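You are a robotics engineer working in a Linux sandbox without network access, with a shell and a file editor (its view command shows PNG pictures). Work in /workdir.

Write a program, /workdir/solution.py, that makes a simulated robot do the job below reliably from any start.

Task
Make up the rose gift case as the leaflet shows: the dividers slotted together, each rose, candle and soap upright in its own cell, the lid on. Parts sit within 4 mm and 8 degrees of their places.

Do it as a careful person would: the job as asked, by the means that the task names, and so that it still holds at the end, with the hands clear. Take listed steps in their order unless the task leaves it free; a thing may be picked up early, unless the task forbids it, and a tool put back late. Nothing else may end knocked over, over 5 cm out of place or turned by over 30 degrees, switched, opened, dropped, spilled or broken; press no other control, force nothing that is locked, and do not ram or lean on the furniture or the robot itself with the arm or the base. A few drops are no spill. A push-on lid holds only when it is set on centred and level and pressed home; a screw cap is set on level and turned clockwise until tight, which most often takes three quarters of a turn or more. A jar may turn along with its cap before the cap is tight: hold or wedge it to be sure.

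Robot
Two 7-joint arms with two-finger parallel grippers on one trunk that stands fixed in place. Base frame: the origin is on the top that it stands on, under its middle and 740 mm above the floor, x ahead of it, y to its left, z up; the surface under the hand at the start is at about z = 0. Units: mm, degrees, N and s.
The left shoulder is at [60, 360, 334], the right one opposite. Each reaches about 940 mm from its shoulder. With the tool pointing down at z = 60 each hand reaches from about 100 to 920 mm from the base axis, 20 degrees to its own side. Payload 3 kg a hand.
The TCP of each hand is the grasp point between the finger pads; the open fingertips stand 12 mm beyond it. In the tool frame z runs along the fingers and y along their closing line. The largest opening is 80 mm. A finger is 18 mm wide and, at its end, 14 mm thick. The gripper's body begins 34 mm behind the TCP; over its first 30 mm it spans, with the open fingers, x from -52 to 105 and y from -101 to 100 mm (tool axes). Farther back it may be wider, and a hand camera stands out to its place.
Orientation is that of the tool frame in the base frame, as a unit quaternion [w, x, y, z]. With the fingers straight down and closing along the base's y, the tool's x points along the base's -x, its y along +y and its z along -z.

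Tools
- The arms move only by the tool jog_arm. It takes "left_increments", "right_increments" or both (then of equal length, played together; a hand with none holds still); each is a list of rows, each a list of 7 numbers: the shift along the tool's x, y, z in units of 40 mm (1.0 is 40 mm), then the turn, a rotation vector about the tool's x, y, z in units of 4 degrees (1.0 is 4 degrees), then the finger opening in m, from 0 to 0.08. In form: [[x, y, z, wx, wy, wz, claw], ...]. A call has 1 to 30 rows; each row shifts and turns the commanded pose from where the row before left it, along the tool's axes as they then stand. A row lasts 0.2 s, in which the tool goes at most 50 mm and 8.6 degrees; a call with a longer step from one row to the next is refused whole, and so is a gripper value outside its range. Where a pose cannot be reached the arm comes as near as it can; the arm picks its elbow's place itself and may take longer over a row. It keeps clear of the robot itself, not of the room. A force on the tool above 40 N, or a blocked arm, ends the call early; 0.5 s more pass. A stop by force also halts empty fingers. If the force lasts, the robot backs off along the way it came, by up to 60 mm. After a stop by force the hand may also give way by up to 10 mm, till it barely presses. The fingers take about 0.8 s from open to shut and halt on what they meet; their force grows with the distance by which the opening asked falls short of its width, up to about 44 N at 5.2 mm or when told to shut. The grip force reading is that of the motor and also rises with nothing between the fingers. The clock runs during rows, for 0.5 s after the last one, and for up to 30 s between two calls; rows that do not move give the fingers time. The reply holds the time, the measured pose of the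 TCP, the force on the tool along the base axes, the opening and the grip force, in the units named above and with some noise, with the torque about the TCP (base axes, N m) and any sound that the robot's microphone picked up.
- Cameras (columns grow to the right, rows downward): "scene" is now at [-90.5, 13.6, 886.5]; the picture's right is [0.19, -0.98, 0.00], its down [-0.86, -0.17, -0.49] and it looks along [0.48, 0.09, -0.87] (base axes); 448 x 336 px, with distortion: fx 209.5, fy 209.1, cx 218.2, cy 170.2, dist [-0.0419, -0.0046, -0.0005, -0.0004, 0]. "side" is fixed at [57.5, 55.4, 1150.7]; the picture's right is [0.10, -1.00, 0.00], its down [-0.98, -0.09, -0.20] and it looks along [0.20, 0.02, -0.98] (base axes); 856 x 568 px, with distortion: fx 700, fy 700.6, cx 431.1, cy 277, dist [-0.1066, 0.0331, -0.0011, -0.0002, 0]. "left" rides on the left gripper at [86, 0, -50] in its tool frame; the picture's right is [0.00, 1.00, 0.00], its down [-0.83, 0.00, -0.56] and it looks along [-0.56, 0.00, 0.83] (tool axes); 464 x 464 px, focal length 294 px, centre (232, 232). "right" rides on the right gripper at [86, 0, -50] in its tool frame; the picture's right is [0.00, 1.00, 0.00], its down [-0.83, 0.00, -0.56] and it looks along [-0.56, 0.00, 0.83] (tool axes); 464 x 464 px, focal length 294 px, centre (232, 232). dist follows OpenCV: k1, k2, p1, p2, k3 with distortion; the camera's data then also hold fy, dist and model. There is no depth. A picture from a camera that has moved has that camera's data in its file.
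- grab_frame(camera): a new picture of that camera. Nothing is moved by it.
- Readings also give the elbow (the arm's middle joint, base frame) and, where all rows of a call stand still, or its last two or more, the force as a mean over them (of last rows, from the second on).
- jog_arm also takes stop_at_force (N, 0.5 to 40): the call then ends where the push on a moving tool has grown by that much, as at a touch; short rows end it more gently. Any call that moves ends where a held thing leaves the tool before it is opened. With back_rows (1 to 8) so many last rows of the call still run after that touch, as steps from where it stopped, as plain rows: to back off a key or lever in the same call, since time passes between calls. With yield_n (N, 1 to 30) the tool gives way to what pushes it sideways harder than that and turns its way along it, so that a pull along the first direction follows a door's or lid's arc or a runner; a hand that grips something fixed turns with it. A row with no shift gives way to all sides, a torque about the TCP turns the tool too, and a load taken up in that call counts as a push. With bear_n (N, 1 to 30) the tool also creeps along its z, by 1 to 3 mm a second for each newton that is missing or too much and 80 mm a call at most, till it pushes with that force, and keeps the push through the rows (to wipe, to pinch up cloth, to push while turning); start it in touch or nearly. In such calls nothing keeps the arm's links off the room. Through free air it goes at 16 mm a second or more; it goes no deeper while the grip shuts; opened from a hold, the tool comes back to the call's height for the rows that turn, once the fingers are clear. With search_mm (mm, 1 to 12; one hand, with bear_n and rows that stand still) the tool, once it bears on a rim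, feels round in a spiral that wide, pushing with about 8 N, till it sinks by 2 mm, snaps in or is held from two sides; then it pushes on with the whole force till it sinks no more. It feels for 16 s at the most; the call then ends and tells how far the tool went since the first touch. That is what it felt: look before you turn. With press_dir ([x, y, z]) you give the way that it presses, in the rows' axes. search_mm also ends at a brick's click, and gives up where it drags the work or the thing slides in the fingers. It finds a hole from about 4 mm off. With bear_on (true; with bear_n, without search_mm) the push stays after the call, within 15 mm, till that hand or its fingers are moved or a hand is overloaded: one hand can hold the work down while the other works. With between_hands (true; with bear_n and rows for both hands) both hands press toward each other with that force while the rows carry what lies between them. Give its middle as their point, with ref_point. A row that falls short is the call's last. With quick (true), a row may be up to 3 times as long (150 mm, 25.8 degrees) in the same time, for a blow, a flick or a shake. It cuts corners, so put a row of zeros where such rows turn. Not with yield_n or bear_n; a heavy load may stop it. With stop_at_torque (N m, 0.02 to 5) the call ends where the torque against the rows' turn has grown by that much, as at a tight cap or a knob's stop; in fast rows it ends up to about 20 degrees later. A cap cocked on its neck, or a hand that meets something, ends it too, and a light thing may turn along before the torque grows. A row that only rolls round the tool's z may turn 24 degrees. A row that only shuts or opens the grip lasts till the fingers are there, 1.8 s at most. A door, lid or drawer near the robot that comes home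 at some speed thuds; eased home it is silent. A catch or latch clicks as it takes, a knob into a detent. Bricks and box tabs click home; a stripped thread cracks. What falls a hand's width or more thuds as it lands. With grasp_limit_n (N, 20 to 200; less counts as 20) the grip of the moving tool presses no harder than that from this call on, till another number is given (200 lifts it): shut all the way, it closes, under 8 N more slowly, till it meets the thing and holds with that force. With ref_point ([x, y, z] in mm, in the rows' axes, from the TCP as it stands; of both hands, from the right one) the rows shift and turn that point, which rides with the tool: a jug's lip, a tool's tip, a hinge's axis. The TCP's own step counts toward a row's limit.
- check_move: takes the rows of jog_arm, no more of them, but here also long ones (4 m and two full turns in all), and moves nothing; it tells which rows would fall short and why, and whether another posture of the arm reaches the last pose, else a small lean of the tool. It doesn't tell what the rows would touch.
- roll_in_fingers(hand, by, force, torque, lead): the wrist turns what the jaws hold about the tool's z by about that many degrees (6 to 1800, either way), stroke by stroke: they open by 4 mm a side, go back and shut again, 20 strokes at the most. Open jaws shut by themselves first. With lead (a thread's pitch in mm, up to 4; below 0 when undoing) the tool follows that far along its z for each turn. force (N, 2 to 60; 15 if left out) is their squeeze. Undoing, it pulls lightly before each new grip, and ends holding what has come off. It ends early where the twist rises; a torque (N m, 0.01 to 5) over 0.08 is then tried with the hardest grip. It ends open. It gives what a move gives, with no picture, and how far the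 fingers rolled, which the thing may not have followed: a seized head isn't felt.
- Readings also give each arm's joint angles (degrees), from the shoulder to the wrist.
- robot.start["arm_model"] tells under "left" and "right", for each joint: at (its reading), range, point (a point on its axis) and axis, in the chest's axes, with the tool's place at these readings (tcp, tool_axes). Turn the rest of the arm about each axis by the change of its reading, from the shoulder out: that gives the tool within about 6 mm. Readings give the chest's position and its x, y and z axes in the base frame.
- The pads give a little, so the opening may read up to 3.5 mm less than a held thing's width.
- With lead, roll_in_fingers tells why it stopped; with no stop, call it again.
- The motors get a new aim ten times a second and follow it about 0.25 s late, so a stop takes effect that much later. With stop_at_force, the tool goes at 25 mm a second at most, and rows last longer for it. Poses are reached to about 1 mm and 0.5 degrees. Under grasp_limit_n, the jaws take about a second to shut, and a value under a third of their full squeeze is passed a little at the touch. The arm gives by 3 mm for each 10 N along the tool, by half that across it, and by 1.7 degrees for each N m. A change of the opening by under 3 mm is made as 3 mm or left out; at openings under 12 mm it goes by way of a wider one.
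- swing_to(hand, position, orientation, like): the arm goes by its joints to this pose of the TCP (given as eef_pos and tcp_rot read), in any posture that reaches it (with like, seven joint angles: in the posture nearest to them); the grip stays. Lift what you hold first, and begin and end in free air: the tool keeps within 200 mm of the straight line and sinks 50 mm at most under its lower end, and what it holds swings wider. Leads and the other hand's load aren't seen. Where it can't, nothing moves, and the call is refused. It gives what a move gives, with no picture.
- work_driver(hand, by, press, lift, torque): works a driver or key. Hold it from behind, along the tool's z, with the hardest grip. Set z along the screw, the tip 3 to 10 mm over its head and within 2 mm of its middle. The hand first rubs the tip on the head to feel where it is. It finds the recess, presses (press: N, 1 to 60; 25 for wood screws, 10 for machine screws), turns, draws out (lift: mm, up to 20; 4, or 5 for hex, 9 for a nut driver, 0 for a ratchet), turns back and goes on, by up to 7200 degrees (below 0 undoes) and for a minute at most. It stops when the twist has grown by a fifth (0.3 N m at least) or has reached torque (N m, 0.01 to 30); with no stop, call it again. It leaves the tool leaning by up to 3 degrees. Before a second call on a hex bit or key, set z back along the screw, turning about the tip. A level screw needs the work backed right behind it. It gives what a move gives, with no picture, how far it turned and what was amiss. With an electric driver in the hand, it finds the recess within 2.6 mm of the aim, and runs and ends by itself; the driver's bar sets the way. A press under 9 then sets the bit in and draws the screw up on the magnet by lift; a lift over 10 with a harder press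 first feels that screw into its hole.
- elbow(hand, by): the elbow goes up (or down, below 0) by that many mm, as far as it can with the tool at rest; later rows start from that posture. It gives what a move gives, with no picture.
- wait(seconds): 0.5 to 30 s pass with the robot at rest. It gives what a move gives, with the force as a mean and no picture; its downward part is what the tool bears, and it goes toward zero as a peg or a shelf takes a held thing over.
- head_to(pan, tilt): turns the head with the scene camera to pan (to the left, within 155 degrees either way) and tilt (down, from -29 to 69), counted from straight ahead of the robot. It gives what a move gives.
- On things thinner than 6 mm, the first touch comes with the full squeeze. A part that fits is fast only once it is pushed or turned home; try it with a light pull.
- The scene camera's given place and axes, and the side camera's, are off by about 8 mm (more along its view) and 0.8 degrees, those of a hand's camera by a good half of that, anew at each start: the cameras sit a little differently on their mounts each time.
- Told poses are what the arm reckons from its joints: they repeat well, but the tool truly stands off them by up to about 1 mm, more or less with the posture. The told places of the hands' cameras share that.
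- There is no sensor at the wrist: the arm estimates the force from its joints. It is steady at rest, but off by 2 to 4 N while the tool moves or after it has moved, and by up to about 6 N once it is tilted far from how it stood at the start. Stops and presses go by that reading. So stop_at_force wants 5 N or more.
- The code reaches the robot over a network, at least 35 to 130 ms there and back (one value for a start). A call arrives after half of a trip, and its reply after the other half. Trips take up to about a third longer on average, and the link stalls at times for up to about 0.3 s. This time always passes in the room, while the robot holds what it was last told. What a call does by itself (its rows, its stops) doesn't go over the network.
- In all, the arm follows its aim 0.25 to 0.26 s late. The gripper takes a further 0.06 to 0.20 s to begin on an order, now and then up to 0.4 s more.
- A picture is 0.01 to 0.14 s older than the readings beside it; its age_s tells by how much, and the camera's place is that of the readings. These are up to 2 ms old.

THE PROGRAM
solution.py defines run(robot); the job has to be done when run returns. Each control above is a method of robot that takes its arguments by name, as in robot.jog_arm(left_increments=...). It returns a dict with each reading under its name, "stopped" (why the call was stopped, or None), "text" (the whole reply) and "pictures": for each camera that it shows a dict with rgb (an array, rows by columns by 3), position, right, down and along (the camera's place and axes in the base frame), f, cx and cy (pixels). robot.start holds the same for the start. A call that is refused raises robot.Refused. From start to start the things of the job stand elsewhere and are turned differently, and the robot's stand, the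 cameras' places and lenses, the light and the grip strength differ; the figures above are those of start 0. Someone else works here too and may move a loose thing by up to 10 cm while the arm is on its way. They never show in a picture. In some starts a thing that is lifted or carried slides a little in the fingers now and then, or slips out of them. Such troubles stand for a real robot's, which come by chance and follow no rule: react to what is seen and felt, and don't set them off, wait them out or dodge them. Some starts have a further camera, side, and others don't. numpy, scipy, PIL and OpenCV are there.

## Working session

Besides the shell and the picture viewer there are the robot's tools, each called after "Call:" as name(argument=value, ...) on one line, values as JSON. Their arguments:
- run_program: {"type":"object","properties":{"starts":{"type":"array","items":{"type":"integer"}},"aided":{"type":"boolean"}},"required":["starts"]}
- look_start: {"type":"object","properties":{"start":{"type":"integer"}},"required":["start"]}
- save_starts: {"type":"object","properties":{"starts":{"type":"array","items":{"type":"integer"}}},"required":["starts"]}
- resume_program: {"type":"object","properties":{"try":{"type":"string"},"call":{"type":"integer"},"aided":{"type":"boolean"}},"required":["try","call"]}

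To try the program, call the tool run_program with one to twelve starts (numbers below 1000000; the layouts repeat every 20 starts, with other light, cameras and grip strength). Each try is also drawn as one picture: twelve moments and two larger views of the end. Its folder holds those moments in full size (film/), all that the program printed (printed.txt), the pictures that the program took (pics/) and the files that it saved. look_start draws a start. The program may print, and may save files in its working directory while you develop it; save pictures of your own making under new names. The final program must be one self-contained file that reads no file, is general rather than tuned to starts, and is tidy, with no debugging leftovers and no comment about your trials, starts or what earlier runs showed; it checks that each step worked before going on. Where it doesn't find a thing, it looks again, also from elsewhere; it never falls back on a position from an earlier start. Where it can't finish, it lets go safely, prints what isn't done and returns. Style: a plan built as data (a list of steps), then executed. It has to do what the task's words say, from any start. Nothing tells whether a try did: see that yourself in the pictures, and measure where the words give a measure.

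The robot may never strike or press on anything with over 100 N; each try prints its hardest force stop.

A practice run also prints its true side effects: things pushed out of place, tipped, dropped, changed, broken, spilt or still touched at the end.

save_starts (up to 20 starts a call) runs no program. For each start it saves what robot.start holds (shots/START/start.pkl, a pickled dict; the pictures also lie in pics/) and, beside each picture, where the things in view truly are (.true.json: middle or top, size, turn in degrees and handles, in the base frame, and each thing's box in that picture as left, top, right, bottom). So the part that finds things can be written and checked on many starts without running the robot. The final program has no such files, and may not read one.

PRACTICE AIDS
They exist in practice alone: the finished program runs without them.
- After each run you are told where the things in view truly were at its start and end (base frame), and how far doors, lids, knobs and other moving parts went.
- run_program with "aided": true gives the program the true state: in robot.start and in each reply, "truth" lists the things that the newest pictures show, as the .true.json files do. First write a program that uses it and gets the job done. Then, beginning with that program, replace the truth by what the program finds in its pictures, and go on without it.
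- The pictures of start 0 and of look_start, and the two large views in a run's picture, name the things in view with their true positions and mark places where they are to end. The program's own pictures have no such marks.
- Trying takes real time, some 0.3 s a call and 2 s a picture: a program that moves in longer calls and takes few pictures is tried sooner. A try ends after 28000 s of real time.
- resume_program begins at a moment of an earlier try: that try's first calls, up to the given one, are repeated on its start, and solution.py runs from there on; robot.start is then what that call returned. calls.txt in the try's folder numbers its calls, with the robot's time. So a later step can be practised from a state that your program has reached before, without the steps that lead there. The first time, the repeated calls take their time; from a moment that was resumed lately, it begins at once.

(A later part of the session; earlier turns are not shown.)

```bash
cd /workdir; sed -n 1830,2200p clean.py
```

```text
    def replace(self, found, kinds):
        """Notes some loose things in place of those of some kinds that were thought to be there."""
        for thing in found:
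            for other in self.loose(*kinds):
                if norm(other.middle() - thing.middle()) < 25:
                    self.things.remove(other)
            self.things.append(thing)
        return [thing for thing in found if thing in self.things]


# ---------------------------------------------------------------- the plan

@dataclass(frozen=True)
class Step:
    """One part and its place in the case, in cells from the middle."""
    kind: str
    cell: tuple = (0, 0)

    def __str__(self):
        return self.kind if self.kind == 'lid' else f'{self.kind} at {self.cell}'

    def frame(self, case):
        z = LID_SEAT if self.kind == 'lid' else CASE_FLOOR
        return case.frame @ pose([*CELL * self.cell, z], turn(2, 90 * (self.kind == 'short divider')))

    def tool(self, case, hold, spin):
        """Where a hand lets go of the part; its fingers stay over the dividers."""
        lift = max(ROUND_GRIP - hold[2, 3], 0) if self.kind in PROFILES else 0
        return self.frame(case) @ pose(lift * UP, turn(2, spin)) @ hold


LID_SEAT = 12.0
PLAN = [
    Step('long divider', (0, 0.5)), Step('long divider', (0, -0.5)),
    Step('short divider', (0.5, 0)), Step('short divider', (-0.5, 0)),
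    Step('candle', (1, 0)), Step('candle', (-1, 0)),
    Step('soap', (0, 1)), Step('soap', (0, -1)),
    Step('white rose', (0, 0)),
    Step('red rose', (1, 1)), Step('red rose', (1, -1)), Step('red rose', (-1, 1)), Step('red rose', (-1, -1)),
    Step('lid'),
]
TRIES_A_STEP = 20


# ---------------------------------------------------------------- ways to hold the parts

@dataclass(frozen=True)
class Handling:
    opening: float  # of the fingers on their way to the part
    force: float  # of the grip
    widths: tuple  # between which the fingers stand when they hold it
    slack: float = 0.0  # by how much it may be measured off its place


HANDLING = {**dict.fromkeys(DIVIDERS, Handling(12, 200, (0.8, 4.5), 3.2)),
            **dict.fromkeys(PROFILES, Handling(53, 20, (26, 46), 2.5)),
            'soap': Handling(56, 20, (26, 46), 2.5), 'lid': Handling(44, 200, (15, 25), 4.5),
            'fallen divider': Handling(20, 200, (0.8, 4.5)), 'flat divider': Handling(38, 20, (21, 28))}
ROUND_GRIP = CASE_TOP + 1.5 + FINGERTIP - CASE_FLOOR  # the height of the grip at which the fingers clear the dividers
APPROACH = 60.0  # how far over its place a part is carried, or the hand looks before it picks
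CLEAR = 42.0  # how far over its place a part still touches nothing


def is_lying(thing):
    return thing.kind in PROFILES and tilt_of(thing.frame) > 35


def is_flat(thing):
    return thing.kind in DIVIDERS and abs(thing.frame[2, 1]) > 0.82


def handling_of(thing):
    if thing.fallen and thing.kind in DIVIDERS:
        return HANDLING['flat divider' if is_flat(thing) else 'fallen divider']
    return HANDLING[thing.kind]


def over(tool):
    """The way straight down to a pose."""
    return [shifted(tool, APPROACH * UP), tool]


def toward(tool):
    """The way along the fingers to a pose."""
    return [shifted(tool, -APPROACH * unit(tool[:3, 2] - 0.5 * UP)), tool]


def fits_between_fingers(thing, hold):
    points = carry(inverse(hold), surface_points(thing.kind))
    return box_gaps(finger_boxes(handling_of(thing).opening), points).min() > 2


def divider_holds(thing):
    """Holds between a divider's slots and above its holders: best deep, near its middle, with an end in sight."""
    offsets = (18, 45, 60, 72) if thing.kind == 'long divider' else (12, 45, 55, 66)
    stands = [(8 * rank, offset, pitch) for (rank, offset), pitch in product(enumerate(offsets), (0, 12, -12, 24))]
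    stands += [(32, -offset, pitch) for offset, pitch in product((offsets[0], offsets[-1] + 9), (24, 34, 45, 54))]
    below = np.vstack([surface_points('holder'), sheet_points((100, 7), 4, 7)])
    for (cost, offset, pitch), depth, flip in product(stands, (19, 14, 10), (0, 180)):
        height = DIVIDER_HEIGHT - depth + FINGERTIP * np.cos(np.radians(pitch))
        hold = pose(rot=turn(2, flip)) @ pose((-offset, 0, height), pointing_down(0, pitch))
        if box_gaps(finger_boxes(0), carry(inverse(hold), below)).min() > 1:
            yield 1.5 * depth - cost - 0.4 * abs(pitch), hold


def fallen_divider_holds(thing):
    """Holds on a divider by its edges if it lies flat, else by its faces; the fingers may come askew to it."""
    roll = bearing((thing.frame[2, 2], -thing.frame[2, 1]))
    if is_flat(thing):
        side, near, depths = 90 * np.sign(roll), DIVIDER_THICKNESS / 2, (-2,)
    else:
        side, near, depths = 180 * round(roll / 180), DIVIDER_HEIGHT / 2, (16, 10)
    for offset, flip, share, depth in product(range(-72, 73, 12), (0, 180), (0, 0.5, 1), depths):
        askew = share * (roll - side)
        hold = (pose(middle_of(thing.kind), turn(0, side))
                @ pose((near - depth / 2) * UP, turn(0, askew) @ turn(2, flip))
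                @ pose((-offset, 0, FINGERTIP - depth / 2), pointing_down(0)))
        if fits_between_fingers(thing, hold):
            yield 1.5 * depth - 0.7 * abs(askew) - 0.15 * abs(offset - 58), hold


def upright_holds(thing):
    """Holds on a round part from its top; on the short soap with its bevel, deeper where there is room."""
    for roll, pitch, deeper in product(range(0, 360, 15), (0, 10, -10), (0, 5.5) if thing.kind == 'soap' else (0,)):
        height = ROUND_GRIP + 0.15 * abs(pitch) - deeper
        yield 8 * deeper - abs(pitch), pose(height * UP, pointing_down(roll, pitch))


def lying_holds(thing):
    """Holds on a lying round part with the fingers level: best deep and leaning toward its top, else from above."""
    upward = thing.frame[2, :3]
    for pitch, flip, rise in product(range(-70, 75, 5), (0, 180), (0, 10, 17)):
        hold = pose(28 * UP + rise * upward, pointing_down(bearing(-upward) + flip, pitch))
        if (thing.frame @ hold)[2, 2] < -0.5:
            yield -0.5 * abs(pitch - 45) - 2 * rise, hold
    for score, hold in overhead_holds(thing):
        yield score - 80, hold


def overhead_holds(thing):
    """Holds from above on a round part however it lies: across its widest part, or by its ends if they are flat.

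    They are best deep, and leaning if it is upside down."""
    tapered, axis = 'rose' in thing.kind, thing.frame[:3, 2]
    middle = carry(thing.frame, (ROSE_SHOULDER if tapered and abs(axis[2]) < 0.5 else WAIST) * UP)
    rises = (8, 14, np.clip(CASE_FLOOR + ROUND_GRIP - middle[2], 17, 23))
    for roll, pitch, rise in product(range(0, 360, 10), (0, 45, -45) if axis[2] < -0.5 else (0,), rises):
        hold = inverse(thing.frame) @ pose(middle + rise * UP, pointing_down(bearing(axis) + roll, pitch))
        endwise = abs(hold[2, 1])
        if (endwise < 0.2 or endwise > 0.97 and not tapered) and fits_between_fingers(thing, hold):
            yield 0.3 * abs(pitch) - rise - 60 * endwise * (1 - endwise), hold


def lid_holds(thing):
    for roll in range(0, 360, 45):
        yield 0, pose((LID_TOP + 2.5 + FINGERTIP) * UP, pointing_down(roll))


def picks_of(thing):
    if thing.kind in DIVIDERS:
        holds = fallen_divider_holds if thing.fallen else divider_holds
    elif thing.kind == 'lid':
        holds = lid_holds
    elif thing.fallen or tilt_of(thing.frame) > 125:
        holds = overhead_holds
    else:
        holds = lying_holds if is_lying(thing) else upright_holds
    return [Option(score, toward(thing.frame @ hold), thing, hold) for score, hold in holds(thing)]


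def drags_of(thing, clutter):
    """Ways for shut fingers to draw a divider along the ground, scored by the room on the way and at its end."""
    points = thing.points()
    walls = cKDTree(clutter.points[clutter.points[:, 2] > points[:, 2].min() + 4, :2])
    for along, way in product(range(-70, 71, 35), circle_points(1, 0, 12)):
        spot = thing.middle() + along * thing.frame[:3, 0] + 4 * way
        near = norm((points - spot)[:, :2]) < 22
        gaps = np.array([walls.query((points + step * way)[:, :2])[0] for step in (10, 30, 55)])
        score = min(gaps[-1, near].min(), 30) + 4 * min(gaps.min(), 6) - 0.2 * abs(spot[0] + 55 * way[0] - 380)
        for roll in range(0, 360, 90):
            tool = pose((*spot[:2], points[near, 2].max() + FINGERTIP + 3), pointing_down(yaw_of(thing.frame) + roll))
            yield Option(score, over(tool) + [shifted(tool, 55 * way)])


def squared(hold, kind):
    """A hold as it is once the fingers have shut and drawn the part to their middle."""
    if kind in DIVIDERS:
        closing = hold[:3, 1]
        nearest = np.sign(closing) * (np.arange(3) == np.abs(closing).argmax())
        hold = pose(hold[:3, 3], Rotation.align_vectors([nearest], [closing])[0].as_matrix() @ hold[:3, :3])
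    return hold @ pose((0, (middle_of(kind) - hold[:3, 3]) @ hold[:3, 1], 0))


def resting(kind, hold, tilt):
    """The pose over a spot of a held part that stands upright there, lies on its side (90) or is upside down (180)."""
    upward = -hold[:3, 2] if kind in PROFILES else (0, np.copysign(1, -hold[1, 2]))
    frame = about(middle_of(kind), pose(rot=turn(0, tilt) @ turn(2, 90 - bearing(upward))))
    tips = carry(frame @ hold, FINGERTIP * UP)[2] - 5
    return shifted(frame, -min(carry(frame, surface_points(kind))[:, 2].min(), tips) * UP)


def offset_from(place, thing):
    """How far the worst point of a thing is from where it belongs."""
    kind = thing.kind
    points = (edge_marks(DIVIDERS[kind])[[0, -1], :3] if kind in DIVIDERS
              else corners(LID_SIDES, LID_TOP) if kind == 'lid' else [(0, 0, 30)])
    return cKDTree(carry(place, points)).query(carry(thing.frame, points))[0].max()


# ---------------------------------------------------------------- doing it

class Job:
    def __init__(self, robot):
        self.robot = robot
        self.arms = [Arm(robot, name) for name in ('right', 'left')]
        self.scene = Scene()
        self.arm = self.arms[0]  # the one that works; the other one rests
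        self.held, self.hold = None, None  # the thing in its hand, and the tool's pose in that thing's frame
        self.done = set()  # the steps whose parts have been seen at their places
        self.doubted = set()  # the kinds of which something has been dropped or was not as it seemed
        self.failures = 0  # since the last step was done
        self.knocked = False  # whether an arm has run into something since the table was last looked over
        self.random = np.random.default_rng(0)

    def jitter(self, size=None):
        """Noise for choices, growing with the failures, so that what fails is not repeated just as it was."""
        return self.random.normal(0, min(self.failures, 4), size)

    # ---- the two arms

    def other(self, arm):
        return self.arms[arm is self.arms[0]]

    def use(self, arm):
        """Makes one arm the working one, with the other out of its way."""
        if arm is not self.arm:
            self.rest(self.other(arm))
            self.arm = arm
        return arm

    def rest(self, arm):
        other, rot = self.other(arm), pointing_down(arm.side * 20)
        arm.neighbour = other.body()
        try:
            arm.reach_any([Option(0, [pose((x, arm.side * 470, 560), rot)]) for x in (400, 440)], self.scene.clutter())
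        finally:
            other.neighbour = arm.body()

    def looker(self, point):
        """The arm that is best placed to look at a point."""
        return self.use(min(self.arms, key=lambda arm: abs(norm((point - arm.chain.shoulder)[:2]) - 470)
                            - 130 * (arm is self.arm) + 30 * self.jitter()))

    # ---- finding things

    def prepare(self):
        scene, surveys = self.scene, []
        for arm in self.arms:
            arm.move(shifted(arm.aim, [min(0, 520 - arm.aim[0, 3]), 0, max(0, 330 - arm.aim[2, 3])]), speed=200)
            self.other(arm).neighbour = arm.body()
        for arm in self.arms[::-1]:
            surveys.append(scene.survey(self.use(arm)))
            scene.calibrate(arm, surveys[-1])
            scene.note_ground(surveys[-1])
        scene.note_room()
        scene.note_table(surveys)

    def is_missing(self, kind):
        return len(self.scene.all(kind)) < sum(step.kind == kind for step in PLAN)

    def search(self, kind):
        """Looks for a missing thing: where it last was, in the case, and all over the table; returns if it is found."""
        scene, looks = self.scene, []
        if kind in scene.last_seen:
            spot = scene.last_seen[kind] + 12 * self.jitter(3) * (1, 1, 0)
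            looks += [lambda: scene.look_for_divider(self.looker(spot), kind, spot)] * (kind in DIVIDERS)
            looks += [lambda: scene.look_around(self.looker(spot), spot)]
            looks += [lambda: scene.look_in_case(self.looker(scene.one('case').middle()), kind)] * (kind in PROFILES)
        for arm in (self.arm, self.other(self.arm)):
            looks += [lambda arm=arm: scene.update(scene.survey(self.use(arm), self.random.uniform(330, 420)))]
        for look in looks:
            self.tries(f'looking for a {kind}', look)
            if not self.is_missing(kind):
                return True
        return False

    def find(self, kind):
        """The loose things of a kind that are best taken next, where a new look shows them."""
        scene = self.scene

        def urgency(thing):
            return int(tilt_of(thing.frame) > 11) + is_lying(thing)

        if not scene.loose(kind):
            raise Trouble(f'no {kind} is to be seen')
        first = min(reversed(scene.loose(kind)), key=lambda thing: urgency(thing) + 0.3 * self.jitter())
        spot = first.middle() + (40 * (kind in DIVIDERS), 0, LID_TOP * (kind == 'lid'))
        seen = scene.look_around(self.looker(spot), spot, yaw_of(first.frame) if kind in DIVIDERS else None)
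        things = sorted([thing for thing in seen if thing.kind == kind], key=urgency)
        if not things:
            scene.forget(first)
            raise Trouble(f'the {kind} is not where it was')
        if kind in PROFILES and (tilt_of(things[0].frame) > 11 or kind in self.doubted):
            scene.look_closely(self.arm, things[0])
            return things[:1]
        return [thing for thing in things if urgency(thing) == urgency(things[0])]

    # ---- picking up

    def choose(self, things, places, without=()):
        """Pairs of an arm and a pick from which one of `places(arm, hold)` can be reached, the best first."""
        scene, fitting, ranked = self.scene, [], []
        for thing in things:
            picks = [replace(pick, score=pick.score + 2 * self.jitter()) for pick in picks_of(thing)]
            opening = handling_of(thing).opening
            if thing.fallen and thing.kind in PROFILES:
                picks = scene.clutter(thing, *without, *scene.all('case', *DIVIDERS)).let_through(picks, opening, 2.5)
            gap = 0.5 if thing.fallen or thing.step else 2.0
            fitting += scene.clutter(thing, *without).let_through(picks, opening, gap)
        clutter = scene.clutter(*without)
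        for arm in self.arms:
            fitting.sort(key=lambda pick: 0.06 * abs(arm.swerve(pick.way[1])) - pick.score)
            enough, liking = len(ranked) + 3, 6 * (arm is self.arm) + 4 * self.jitter()
            for pick in arm.rank(fitting, clutter, count=20):
                onward = arm.rank_onward(pick.posture, places(arm, pick.hold), clutter)
                if onward:
                    ranked.append((pick.score + 0.5 * onward[0].score + liking, arm, pick))
                if len(ranked) == enough:
                    break
        return [(arm, pick) for _, arm, pick in top_rated(ranked)]

    def take(self, things, places):
        """Picks one of some things up; returns False if neither hand can get at any of them."""
        for arm, pick in self.choose(things, places):
            thing = pick.thing
            self.use(arm).grip(handling_of(thing).opening)
            if not arm.reach(pick.way, self.scene.clutter()):
                continue
            if not (thing.fallen or thing.step or self.scene.confirm(thing, arm.look())):
                self.scene.forget(thing)
                self.doubted.add(thing.kind)
                raise Trouble(f'the {thing.kind} is not where it was')
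            way = toward(thing.frame @ pick.hold)
            if arm.can_move(*way):
                self.scene.forget(thing)
                self.done.discard(thing.step)
                self.grasp(thing, way)
                return True
        return False

    def grasp(self, thing, way):
        """Goes in along a way, shuts the fingers on a thing and lifts it."""
        arm, handling = self.arm, handling_of(thing)
        arm.move(between(*way, 0.05))
        if arm.feel(way[1][:3, 3] - arm.aim[:3, 3], 10, speed=25) > 3:
            arm.move(way[0])
            raise Trouble(f'the fingers met something on their way to the {thing.kind}')
        if is_flat(thing):
            arm.feel(FINGERTIP * arm.tool[:3, 2], 6, speed=8)
        elif thing.fallen and is_lying(thing):
            arm.feel(-3.5 * UP, 6, speed=8)
        else:
            arm.settle(way[1], 0.8)
        arm.grip(0, grasp_limit_n=handling.force)
        if not self.grips(arm, thing):
            arm.grip(handling.opening)
            arm.move(way[0])
            raise Trouble(f'the fingers did not shut on the {thing.kind}')
        if thing.kind in DIVIDERS and not thing.fallen and thing.frame[2, 3] > MAT_TOP / 2:
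            self.scene.things.append(Thing('holder', thing.frame))
```

```bash
cd /workdir; sed -n 2200,2540p clean.py
```

```text
            self.scene.things.append(Thing('holder', thing.frame))
        self.note_hold(thing, squared(inverse(thing.frame) @ arm.tool, thing.kind))
        arm.move(shifted(arm.aim, 12 * UP), speed=40)
        arm.move(shifted(arm.aim, 50 * UP))
        self.check_grip()

    @staticmethod
    def grips(arm, thing):
        least, most = handling_of(thing).widths
        return least < arm.width < most

    def check_grip(self):
        if not self.grips(self.arm, self.held):
            raise Lost(f'the {self.held.kind} has slipped out')

    def note_hold(self, thing, hold):
        self.held, self.hold = thing, hold
        self.arm.load = boxes_around(carry(inverse(hold), surface_points(thing.kind))) if thing else NO_BOXES

    def in_hand(self):
        """The held thing where it now is."""
        return Thing(self.held.kind, self.arm.tool @ inverse(self.hold))

    # ---- putting down

    def places(self, step):
        """A function that gives the ways to set a part, held somehow, at its place in the case."""
        scene = self.scene
        case, clutter = scene.one('case'), scene.clutter(*scene.all(*DIVIDERS) * (step.kind in PROFILES))

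        def ways(arm, hold):
            spins = (0, 180)
            if step.kind in PROFILES:
                spins = [side * bearing(CELL) + flip - bearing(-hold[:3, 0]) for side in (1, -1) for flip in spins]
            options = [Option(0, over(step.tool(case, hold, spin)), spin=spin) for spin in spins]
            return clutter.let_through(options, HANDLING[step.kind].opening, 0.5)

        return ways

    def spare_places(self, thing, tilts=(0,), away_from=NO_POINTS):
        """As `places`, but for a free spot and for each of some tilts in turn; see `resting`."""
        frames, rooms = self.scene.free_places(thing, away_from)
        spins = pose(rot=turn(2, np.arange(0, 360, 45 if thing.kind in PROFILES else 180)))
        clutter = self.scene.clutter(thing)
        noise = self.random.normal(0, 2.5, len(frames)) + 2 * self.jitter(len(frames))
        nearness = -0.03 * norm(frames[:, :3, 3] - thing.middle())

        def ways(arm, hold):
            options = []
            for tilt in tilts:
                scores = nearness + (0.15 if tilt else 0.03) * rooms - tilt
                tools = frames[:, None] @ (spins @ resting(thing.kind, hold, tilt) @ hold)
                spans = norm((tools @ (0, 0, -WRIST_TO_TCP, 1))[..., :2] - arm.chain.shoulder[:2])
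                costs = 0.04 * np.abs(spans - 480) + 0.3 * (spans - 700).clip(0) - (scores + noise)[:, None]
                options += [Option(scores[k], over(tools[k, spin]))
                            for k, spin in zip(*np.unravel_index(np.argsort(costs, None)[:160], costs.shape))]
            return clutter.let_through(options, handling_of(thing).opening + 8, 4)

        return ways

    def carry_to(self, places):
        arm, clutter = self.arm, self.scene.clutter()
        option = arm.reach_any(arm.rank_onward(arm.posture, places(arm, self.hold), clutter, count=6), clutter)
        self.check_grip()
        return option

    def release(self, wider=0.0):
        arm, thing, opening = self.arm, self.in_hand(), handling_of(self.held).opening + wider
        thing.fallen = thing.kind in DIVIDERS and tilt_of(thing.frame) > 30
        self.scene.things.append(thing)
        self.note_hold(None, None)
        arm.grip(opening)
        arm.move(toward(arm.aim)[0], speed=80)
        return thing

    def put_down(self, places):
        """Sets the held thing down at a free spot."""
        arm, tool = self.arm, self.carry_to(places).way[1]
        arm.move(shifted(tool, 16 * UP), speed=70)
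        arm.feel(-46 * UP, 8, speed=12)
        self.release(wider=8)

    def empty_hand(self):
        if self.held:
            self.put_down(self.spare_places(self.held, (0, *self.tilts_for(self.held))))

    def let_go(self):
        """Lowers the held thing where it is until it rests on something, and opens the hand."""
        if self.held:
            self.arm.feel(-self.arm.tool[2, 3] * UP, 8)
            self.release()

    # ---- clearing up what lies or has fallen

    @staticmethod
    def tilts_for(thing):
        """The ways other than upright that a thing may be put down without being the worse for it."""
        return [tilt for tilt in (90, 180) if tilt < tilt_of(thing.frame) + 55]

    def clear_up(self, things):
        """Brings one of some things a stage nearer to standing upright on a free spot."""
        first, tilts = things[0], self.tilts_for(things[0])
        if not (self.set_aside(things) or self.turn_over(first) or self.make_room(things)
                or any(self.set_aside([first], [tilt]) for tilt in tilts) or self.make_room([first], tilts)
                or first.kind in DIVIDERS and first.fallen and self.drag(first)):
            if first.fallen:
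                self.scene.forget(first)
            raise Trouble(f'neither hand can get at the {first.kind}')

    def set_aside(self, things, tilts=(0,), away_from=NO_POINTS):
        """Sets the first of some things that a hand can get at on a free spot; returns whether it did."""
        for thing in things:
            places = self.spare_places(thing, tilts, away_from)
            if self.take([thing], places):
                self.put_down(places)
                return True
        return False

    def make_room(self, things, tilts=(0,), depth=1):
        """Moves what is most in the way of the best pick on a clear table, or in its way; returns whether it did."""
        others = [thing for thing in self.scene.all('lid', *PROFILES)
                  if thing not in things and (things[0].fallen or not thing.step)]
        for _, pick in self.choose(things, self.spare_places(things[0], tilts), others)[:1]:
            tool, boxes = pick.way[1], np.vstack([HAND_BOXES, finger_boxes(handling_of(pick.thing).opening)])
            gaps = {thing: box_gaps(boxes, carry(inverse(tool), thing.points())).min() for thing in others}
            near = sorted([thing for thing in others if gaps[thing] < 60], key=gaps.get)
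            for thing in filter(is_lying, near[:2]):
                self.scene.look_closely(self.looker(thing.middle()), thing)
            return (self.set_aside(near, (0,), np.vstack([carry(tool, box_corners(boxes)), pick.thing.points()]))
                    or any(self.make_room([thing], depth=depth - 1) for thing in near[:2 * depth]))
        return False

    def drag(self, thing):
        """Presses on a divider that the fingers cannot get around and draws it into the open; returns if it did."""
        clutter = self.scene.clutter(thing)
        options = clutter.let_through([replace(option, score=option.score + 2 * self.jitter())
                                       for option in drags_of(thing, clutter)], 0, 1)
        for arm in (self.arm, self.other(self.arm)):
            for option in arm.rank(options, clutter, count=3):
                _, start, end = option.way
                self.use(arm).grip(0)
                if arm.reach(option.way, self.scene.clutter()):
                    self.scene.forget(thing)
                    arm.move(shifted(start, 8 * UP), speed=60)
                    arm.feel(-25 * UP, 6, speed=10)
                    arm.jog(arm.rows([shifted(arm.aim, (end - start)[:3, 3])], speed=25), bear_n=7)
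                    arm.aim = arm.tool
                    arm.move(over(arm.aim)[0])
                    return True
        return False

    def offers(self, arm, hold):
        """The ways to hold a divider out by one end so that the other hand can take the other end from its top."""
        taker, options, clutter = self.other(arm), [], self.scene.clutter()
        outward = hold[0, 3] * np.sign(hold[0, 0])
        grip = pose(rot=turn(2, 180 * (hold[0, 3] < 0))) @ pose((min(outward - 120, -58), 0, 22), pointing_down(0))
        for x, lean, yaw in product((380, 450), (45, 90), (0, 180)) if outward > 44 else ():
            tool = pose((x, 0, 300), turn(0, -taker.side * lean) @ pointing_down(yaw))
            for score, _ in taker.stances([tool @ pose(-APPROACH * UP), tool], clutter)[:1]:
                options.append(Option(score, [tool @ inverse(grip) @ hold], hold=grip))
        return best_first(option for option in options if option.way[0][2, 2] < 0.1)

    def turn_over(self, thing):
        """Stands a divider that is flat or upside down on a free spot, by way of both hands; returns whether it did."""
        if not (thing.kind in DIVIDERS and tilt_of(thing.frame) > 50 and self.take([thing], self.offers)):
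            return False
        giver, taker, grip = self.arm, self.other(self.arm), self.carry_to(self.offers).hold
        offered, upright = self.in_hand(), Thing(thing.kind, pose(thing.middle() * (1, 1, 0)))
        way, clutter = [offered.frame @ grip @ pose(-APPROACH * UP), offered.frame @ grip], self.scene.clutter()
        taker.neighbour = giver.body()
        taker.grip(HANDLING['fallen divider'].opening)
        try:
            taker.reach_any([Option(0, way)], Clutter(np.vstack([clutter.points, offered.points()]), clutter.room))
            taker.move(way[1], speed=25, stop_at_force=8)
            taker.grip(0, grasp_limit_n=handling_of(upright).force)
            if not self.grips(taker, upright):
                raise Trouble(f'the fingers did not shut on the {thing.kind}')
            self.note_hold(None, None)
            self.arm = taker
            self.note_hold(upright, grip)
        finally:
            idle = self.other(self.arm)
            idle.grip(idle.width + 16)
            idle.move(idle.aim @ pose(-APPROACH * UP), speed=80)
            self.rest(idle)
        self.empty_hand()
        self.rest(taker)
        return True

    # ---- setting a part in the case

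    def measure_hold(self):
        """Takes a picture of the held thing and notes how it sits in the fingers; returns the picture."""
        arm, kind = self.arm, self.held.kind
        view = arm.look()
        if kind not in DIVIDERS:
            return view
        for lift in (28, 28, 0):
            self.note_hold(self.held, pose((0, -side_shift(view, kind, self.in_hand().frame), 0)) @ self.hold)
            shift = near_end_shift(view, kind, self.in_hand().frame, 18)
            if shift is not None and (abs(shift) < 4 or abs(self.hold[0, 3]) < 30):
                self.note_hold(self.held, pose((-shift, 0, 0)) @ self.hold)
                return view
            if lift:
                arm.move(shifted(arm.aim, lift * UP))
                view = arm.look()
        if shift is None:
            return view
        raise Trouble(f'the {kind} does not sit well in the fingers')

    def hover_over(self, step):
        """Brings the held thing over its place and measures both anew; returns the tool's pose at that place."""
        scene, arm = self.scene, self.arm
        for _ in range(3):
            spin = self.carry_to(self.places(step)).spin
            if scene.track_case([self.measure_hold()], [] if step.kind == 'lid' else self.in_hand().solids()):
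                return step.tool(scene.one('case'), self.hold, spin)
            arm.move(shifted(arm.aim, 60 * UP))
            scene.find_case(arm)
        raise Trouble('the case does not stay in sight')

    def set_in(self, step):
        """Lowers the held thing onto its place and lets go of it. A divider that sticks is felt into its grooves."""
        arm, tool = self.arm, self.hover_over(step)
        for nudge in (0, 1.5, -1.5) if step.kind in DIVIDERS else (0,):
            above = shifted(tool, CLEAR * UP + nudge * self.in_hand().frame[:3, 0])
            arm.move(above, speed=60)
            arm.settle(above)
            arm.feel(-(CLEAR + 4 * (step.kind == 'lid')) * UP, 8, speed=15)
            if step.kind in DIVIDERS and arm.tool[2, 3] - tool[2, 3] > 6:
                arm.feel_around(3, 8)
            self.check_grip()
            if arm.tool[2, 3] - tool[2, 3] < 11:
                self.release().step = step
                return
        raise Trouble(f'the {step.kind} does not go in')

    def placed(self, step):
        return next((thing for thing in self.scene.things if thing.step == step), None)

    def check(self, step, leeway=0.0):
        """Measures a part that was set in the case; unless it is at its place, it has to come out again."""
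        scene, thing = self.scene, self.placed(step)
        self.done.discard(step)
        spot = [*CELL * step.cell, LID_SEAT + LID_TOP if step.kind == 'lid' else CASE_TOP]
        first = self.looker(thing.middle()) if self.failures else self.arm
        for arm in (first, self.other(first)):
            views = scene.inspect(self.use(arm), spot, *((145, 0) if step.kind in PROFILES else (220, 140)))
            place = step.frame(scene.one('case'))
            frame = scene.measure_placed(step.kind, place, views)
            if frame is not None:
                break
        else:
            scene.forget(thing)
            raise Trouble(f'the {step.kind} is not to be seen at its place')
        thing.frame = frame
        if offset_from(place, thing) > HANDLING[step.kind].slack + leeway:
            thing.step, thing.fallen = None, True
            raise Trouble(f'the {step.kind} is off its place')
        self.done.add(step)

    # ---- the steps

    def attempt(self, step):
        """Works toward a step: does it, or clears away one thing that keeps it from being done."""
        self.empty_hand()
        if self.knocked:
            self.knocked = False
            self.scene.note_table([self.scene.survey(self.use(arm)) for arm in (self.arm, self.other(self.arm))])
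        if self.scene.fallen():
            return self.clear_up(self.scene.fallen()[:1])
        if any(self.search(kind) for kind in {*self.scene.last_seen, 'lid', step.kind} if self.is_missing(kind)):
            for thing in self.scene.fallen():
                if thing.kind == step.kind in DIVIDERS and offset_from(step.frame(self.scene.one('case')), thing) < 7:
                    thing.step, thing.fallen = step, False  # it has dropped into its grooves
            return
        if not self.placed(step):
            for earlier in PLAN:
                if step.kind == 'lid' and earlier.kind in PROFILES and self.scene.one('lid'):
                    self.check(earlier, leeway=0.7)
            things = self.find(step.kind)
            if things[0].fallen or is_lying(things[0]) or not self.take(things, self.places(step)):
                return self.clear_up(things)
            self.set_in(step)
        self.check(step)
        self.failures = 0

    def recover(self, trouble):
        """Notes if the held thing is gone, and takes the hand up out of whatever went wrong."""
        arm = self.arm
        self.failures += 1
        self.knocked |= isinstance(trouble, Touched)
        if self.held and (isinstance(trouble, Lost) or not self.grips(arm, self.held)):
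            self.doubted.add(self.held.kind)
            self.scene.forget(self.in_hand())
            self.note_hold(None, None)
        if arm.tool[2, 3] < 130:
            arm.move(shifted(arm.aim, min(130 - arm.tool[2, 3], 70) * UP), speed=60)

    def tries(self, what, action, *arguments):
        """Does something and returns whether it went through; if not, says why and backs out of it."""
        try:
            action(*arguments)
            return True
        except Exception as trouble:
            print(f'{what}: {trouble}')
            with suppress(Trouble, self.robot.Refused):
                self.recover(trouble)
            return False

    def to_do(self):
        return [step for step in PLAN if step not in self.done]

    def work(self):
        if not any(self.tries('first look', self.prepare) for _ in range(3)):
            return
        tries = dict.fromkeys(PLAN, 0)
        while self.to_do() and tries[self.to_do()[0]] < TRIES_A_STEP:
            step = self.to_do()[0]
            tries[step] += 1
            self.tries(step, self.attempt, step)

    def finish(self):
        """Leaves the hands empty and clear of the work."""
        if not self.tries('putting down', self.empty_hand):
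            self.tries('letting go', self.let_go)
        self.tries('going to rest', self.rest, self.arm)


def run(robot):
    job = Job(robot)
    job.work()
    job.finish()
    print('Not done: ' + ', '.join(map(str, job.to_do())) if job.to_do() else 'The gift case is made up.')
```

```bash
cd /workdir; cp -r src src_034; cp clean.py solution.py; cp clean.py clean_034.py; grep -n -i -E 'truth|open\(|LOG|SNAP|pickle|imwrite|start [0-9]' solution.py | grep -v 'np.log' | head; md5sum solution.py
```

```text
761:TINTS = {  # 100 log(red / green) and 100 log(blue / green), which shade does not change
1764:        mat = cv2.morphologyEx(np.float32(mat > 0.5), cv2.MORPH_OPEN, np.ones((3, 3), np.uint8))
1765:        mat = cv2.morphologyEx(mat, cv2.MORPH_CLOSE, np.ones((13, 13), np.uint8))
dd499be39ba42916ec068546bdd4f4c4  solution.py
```

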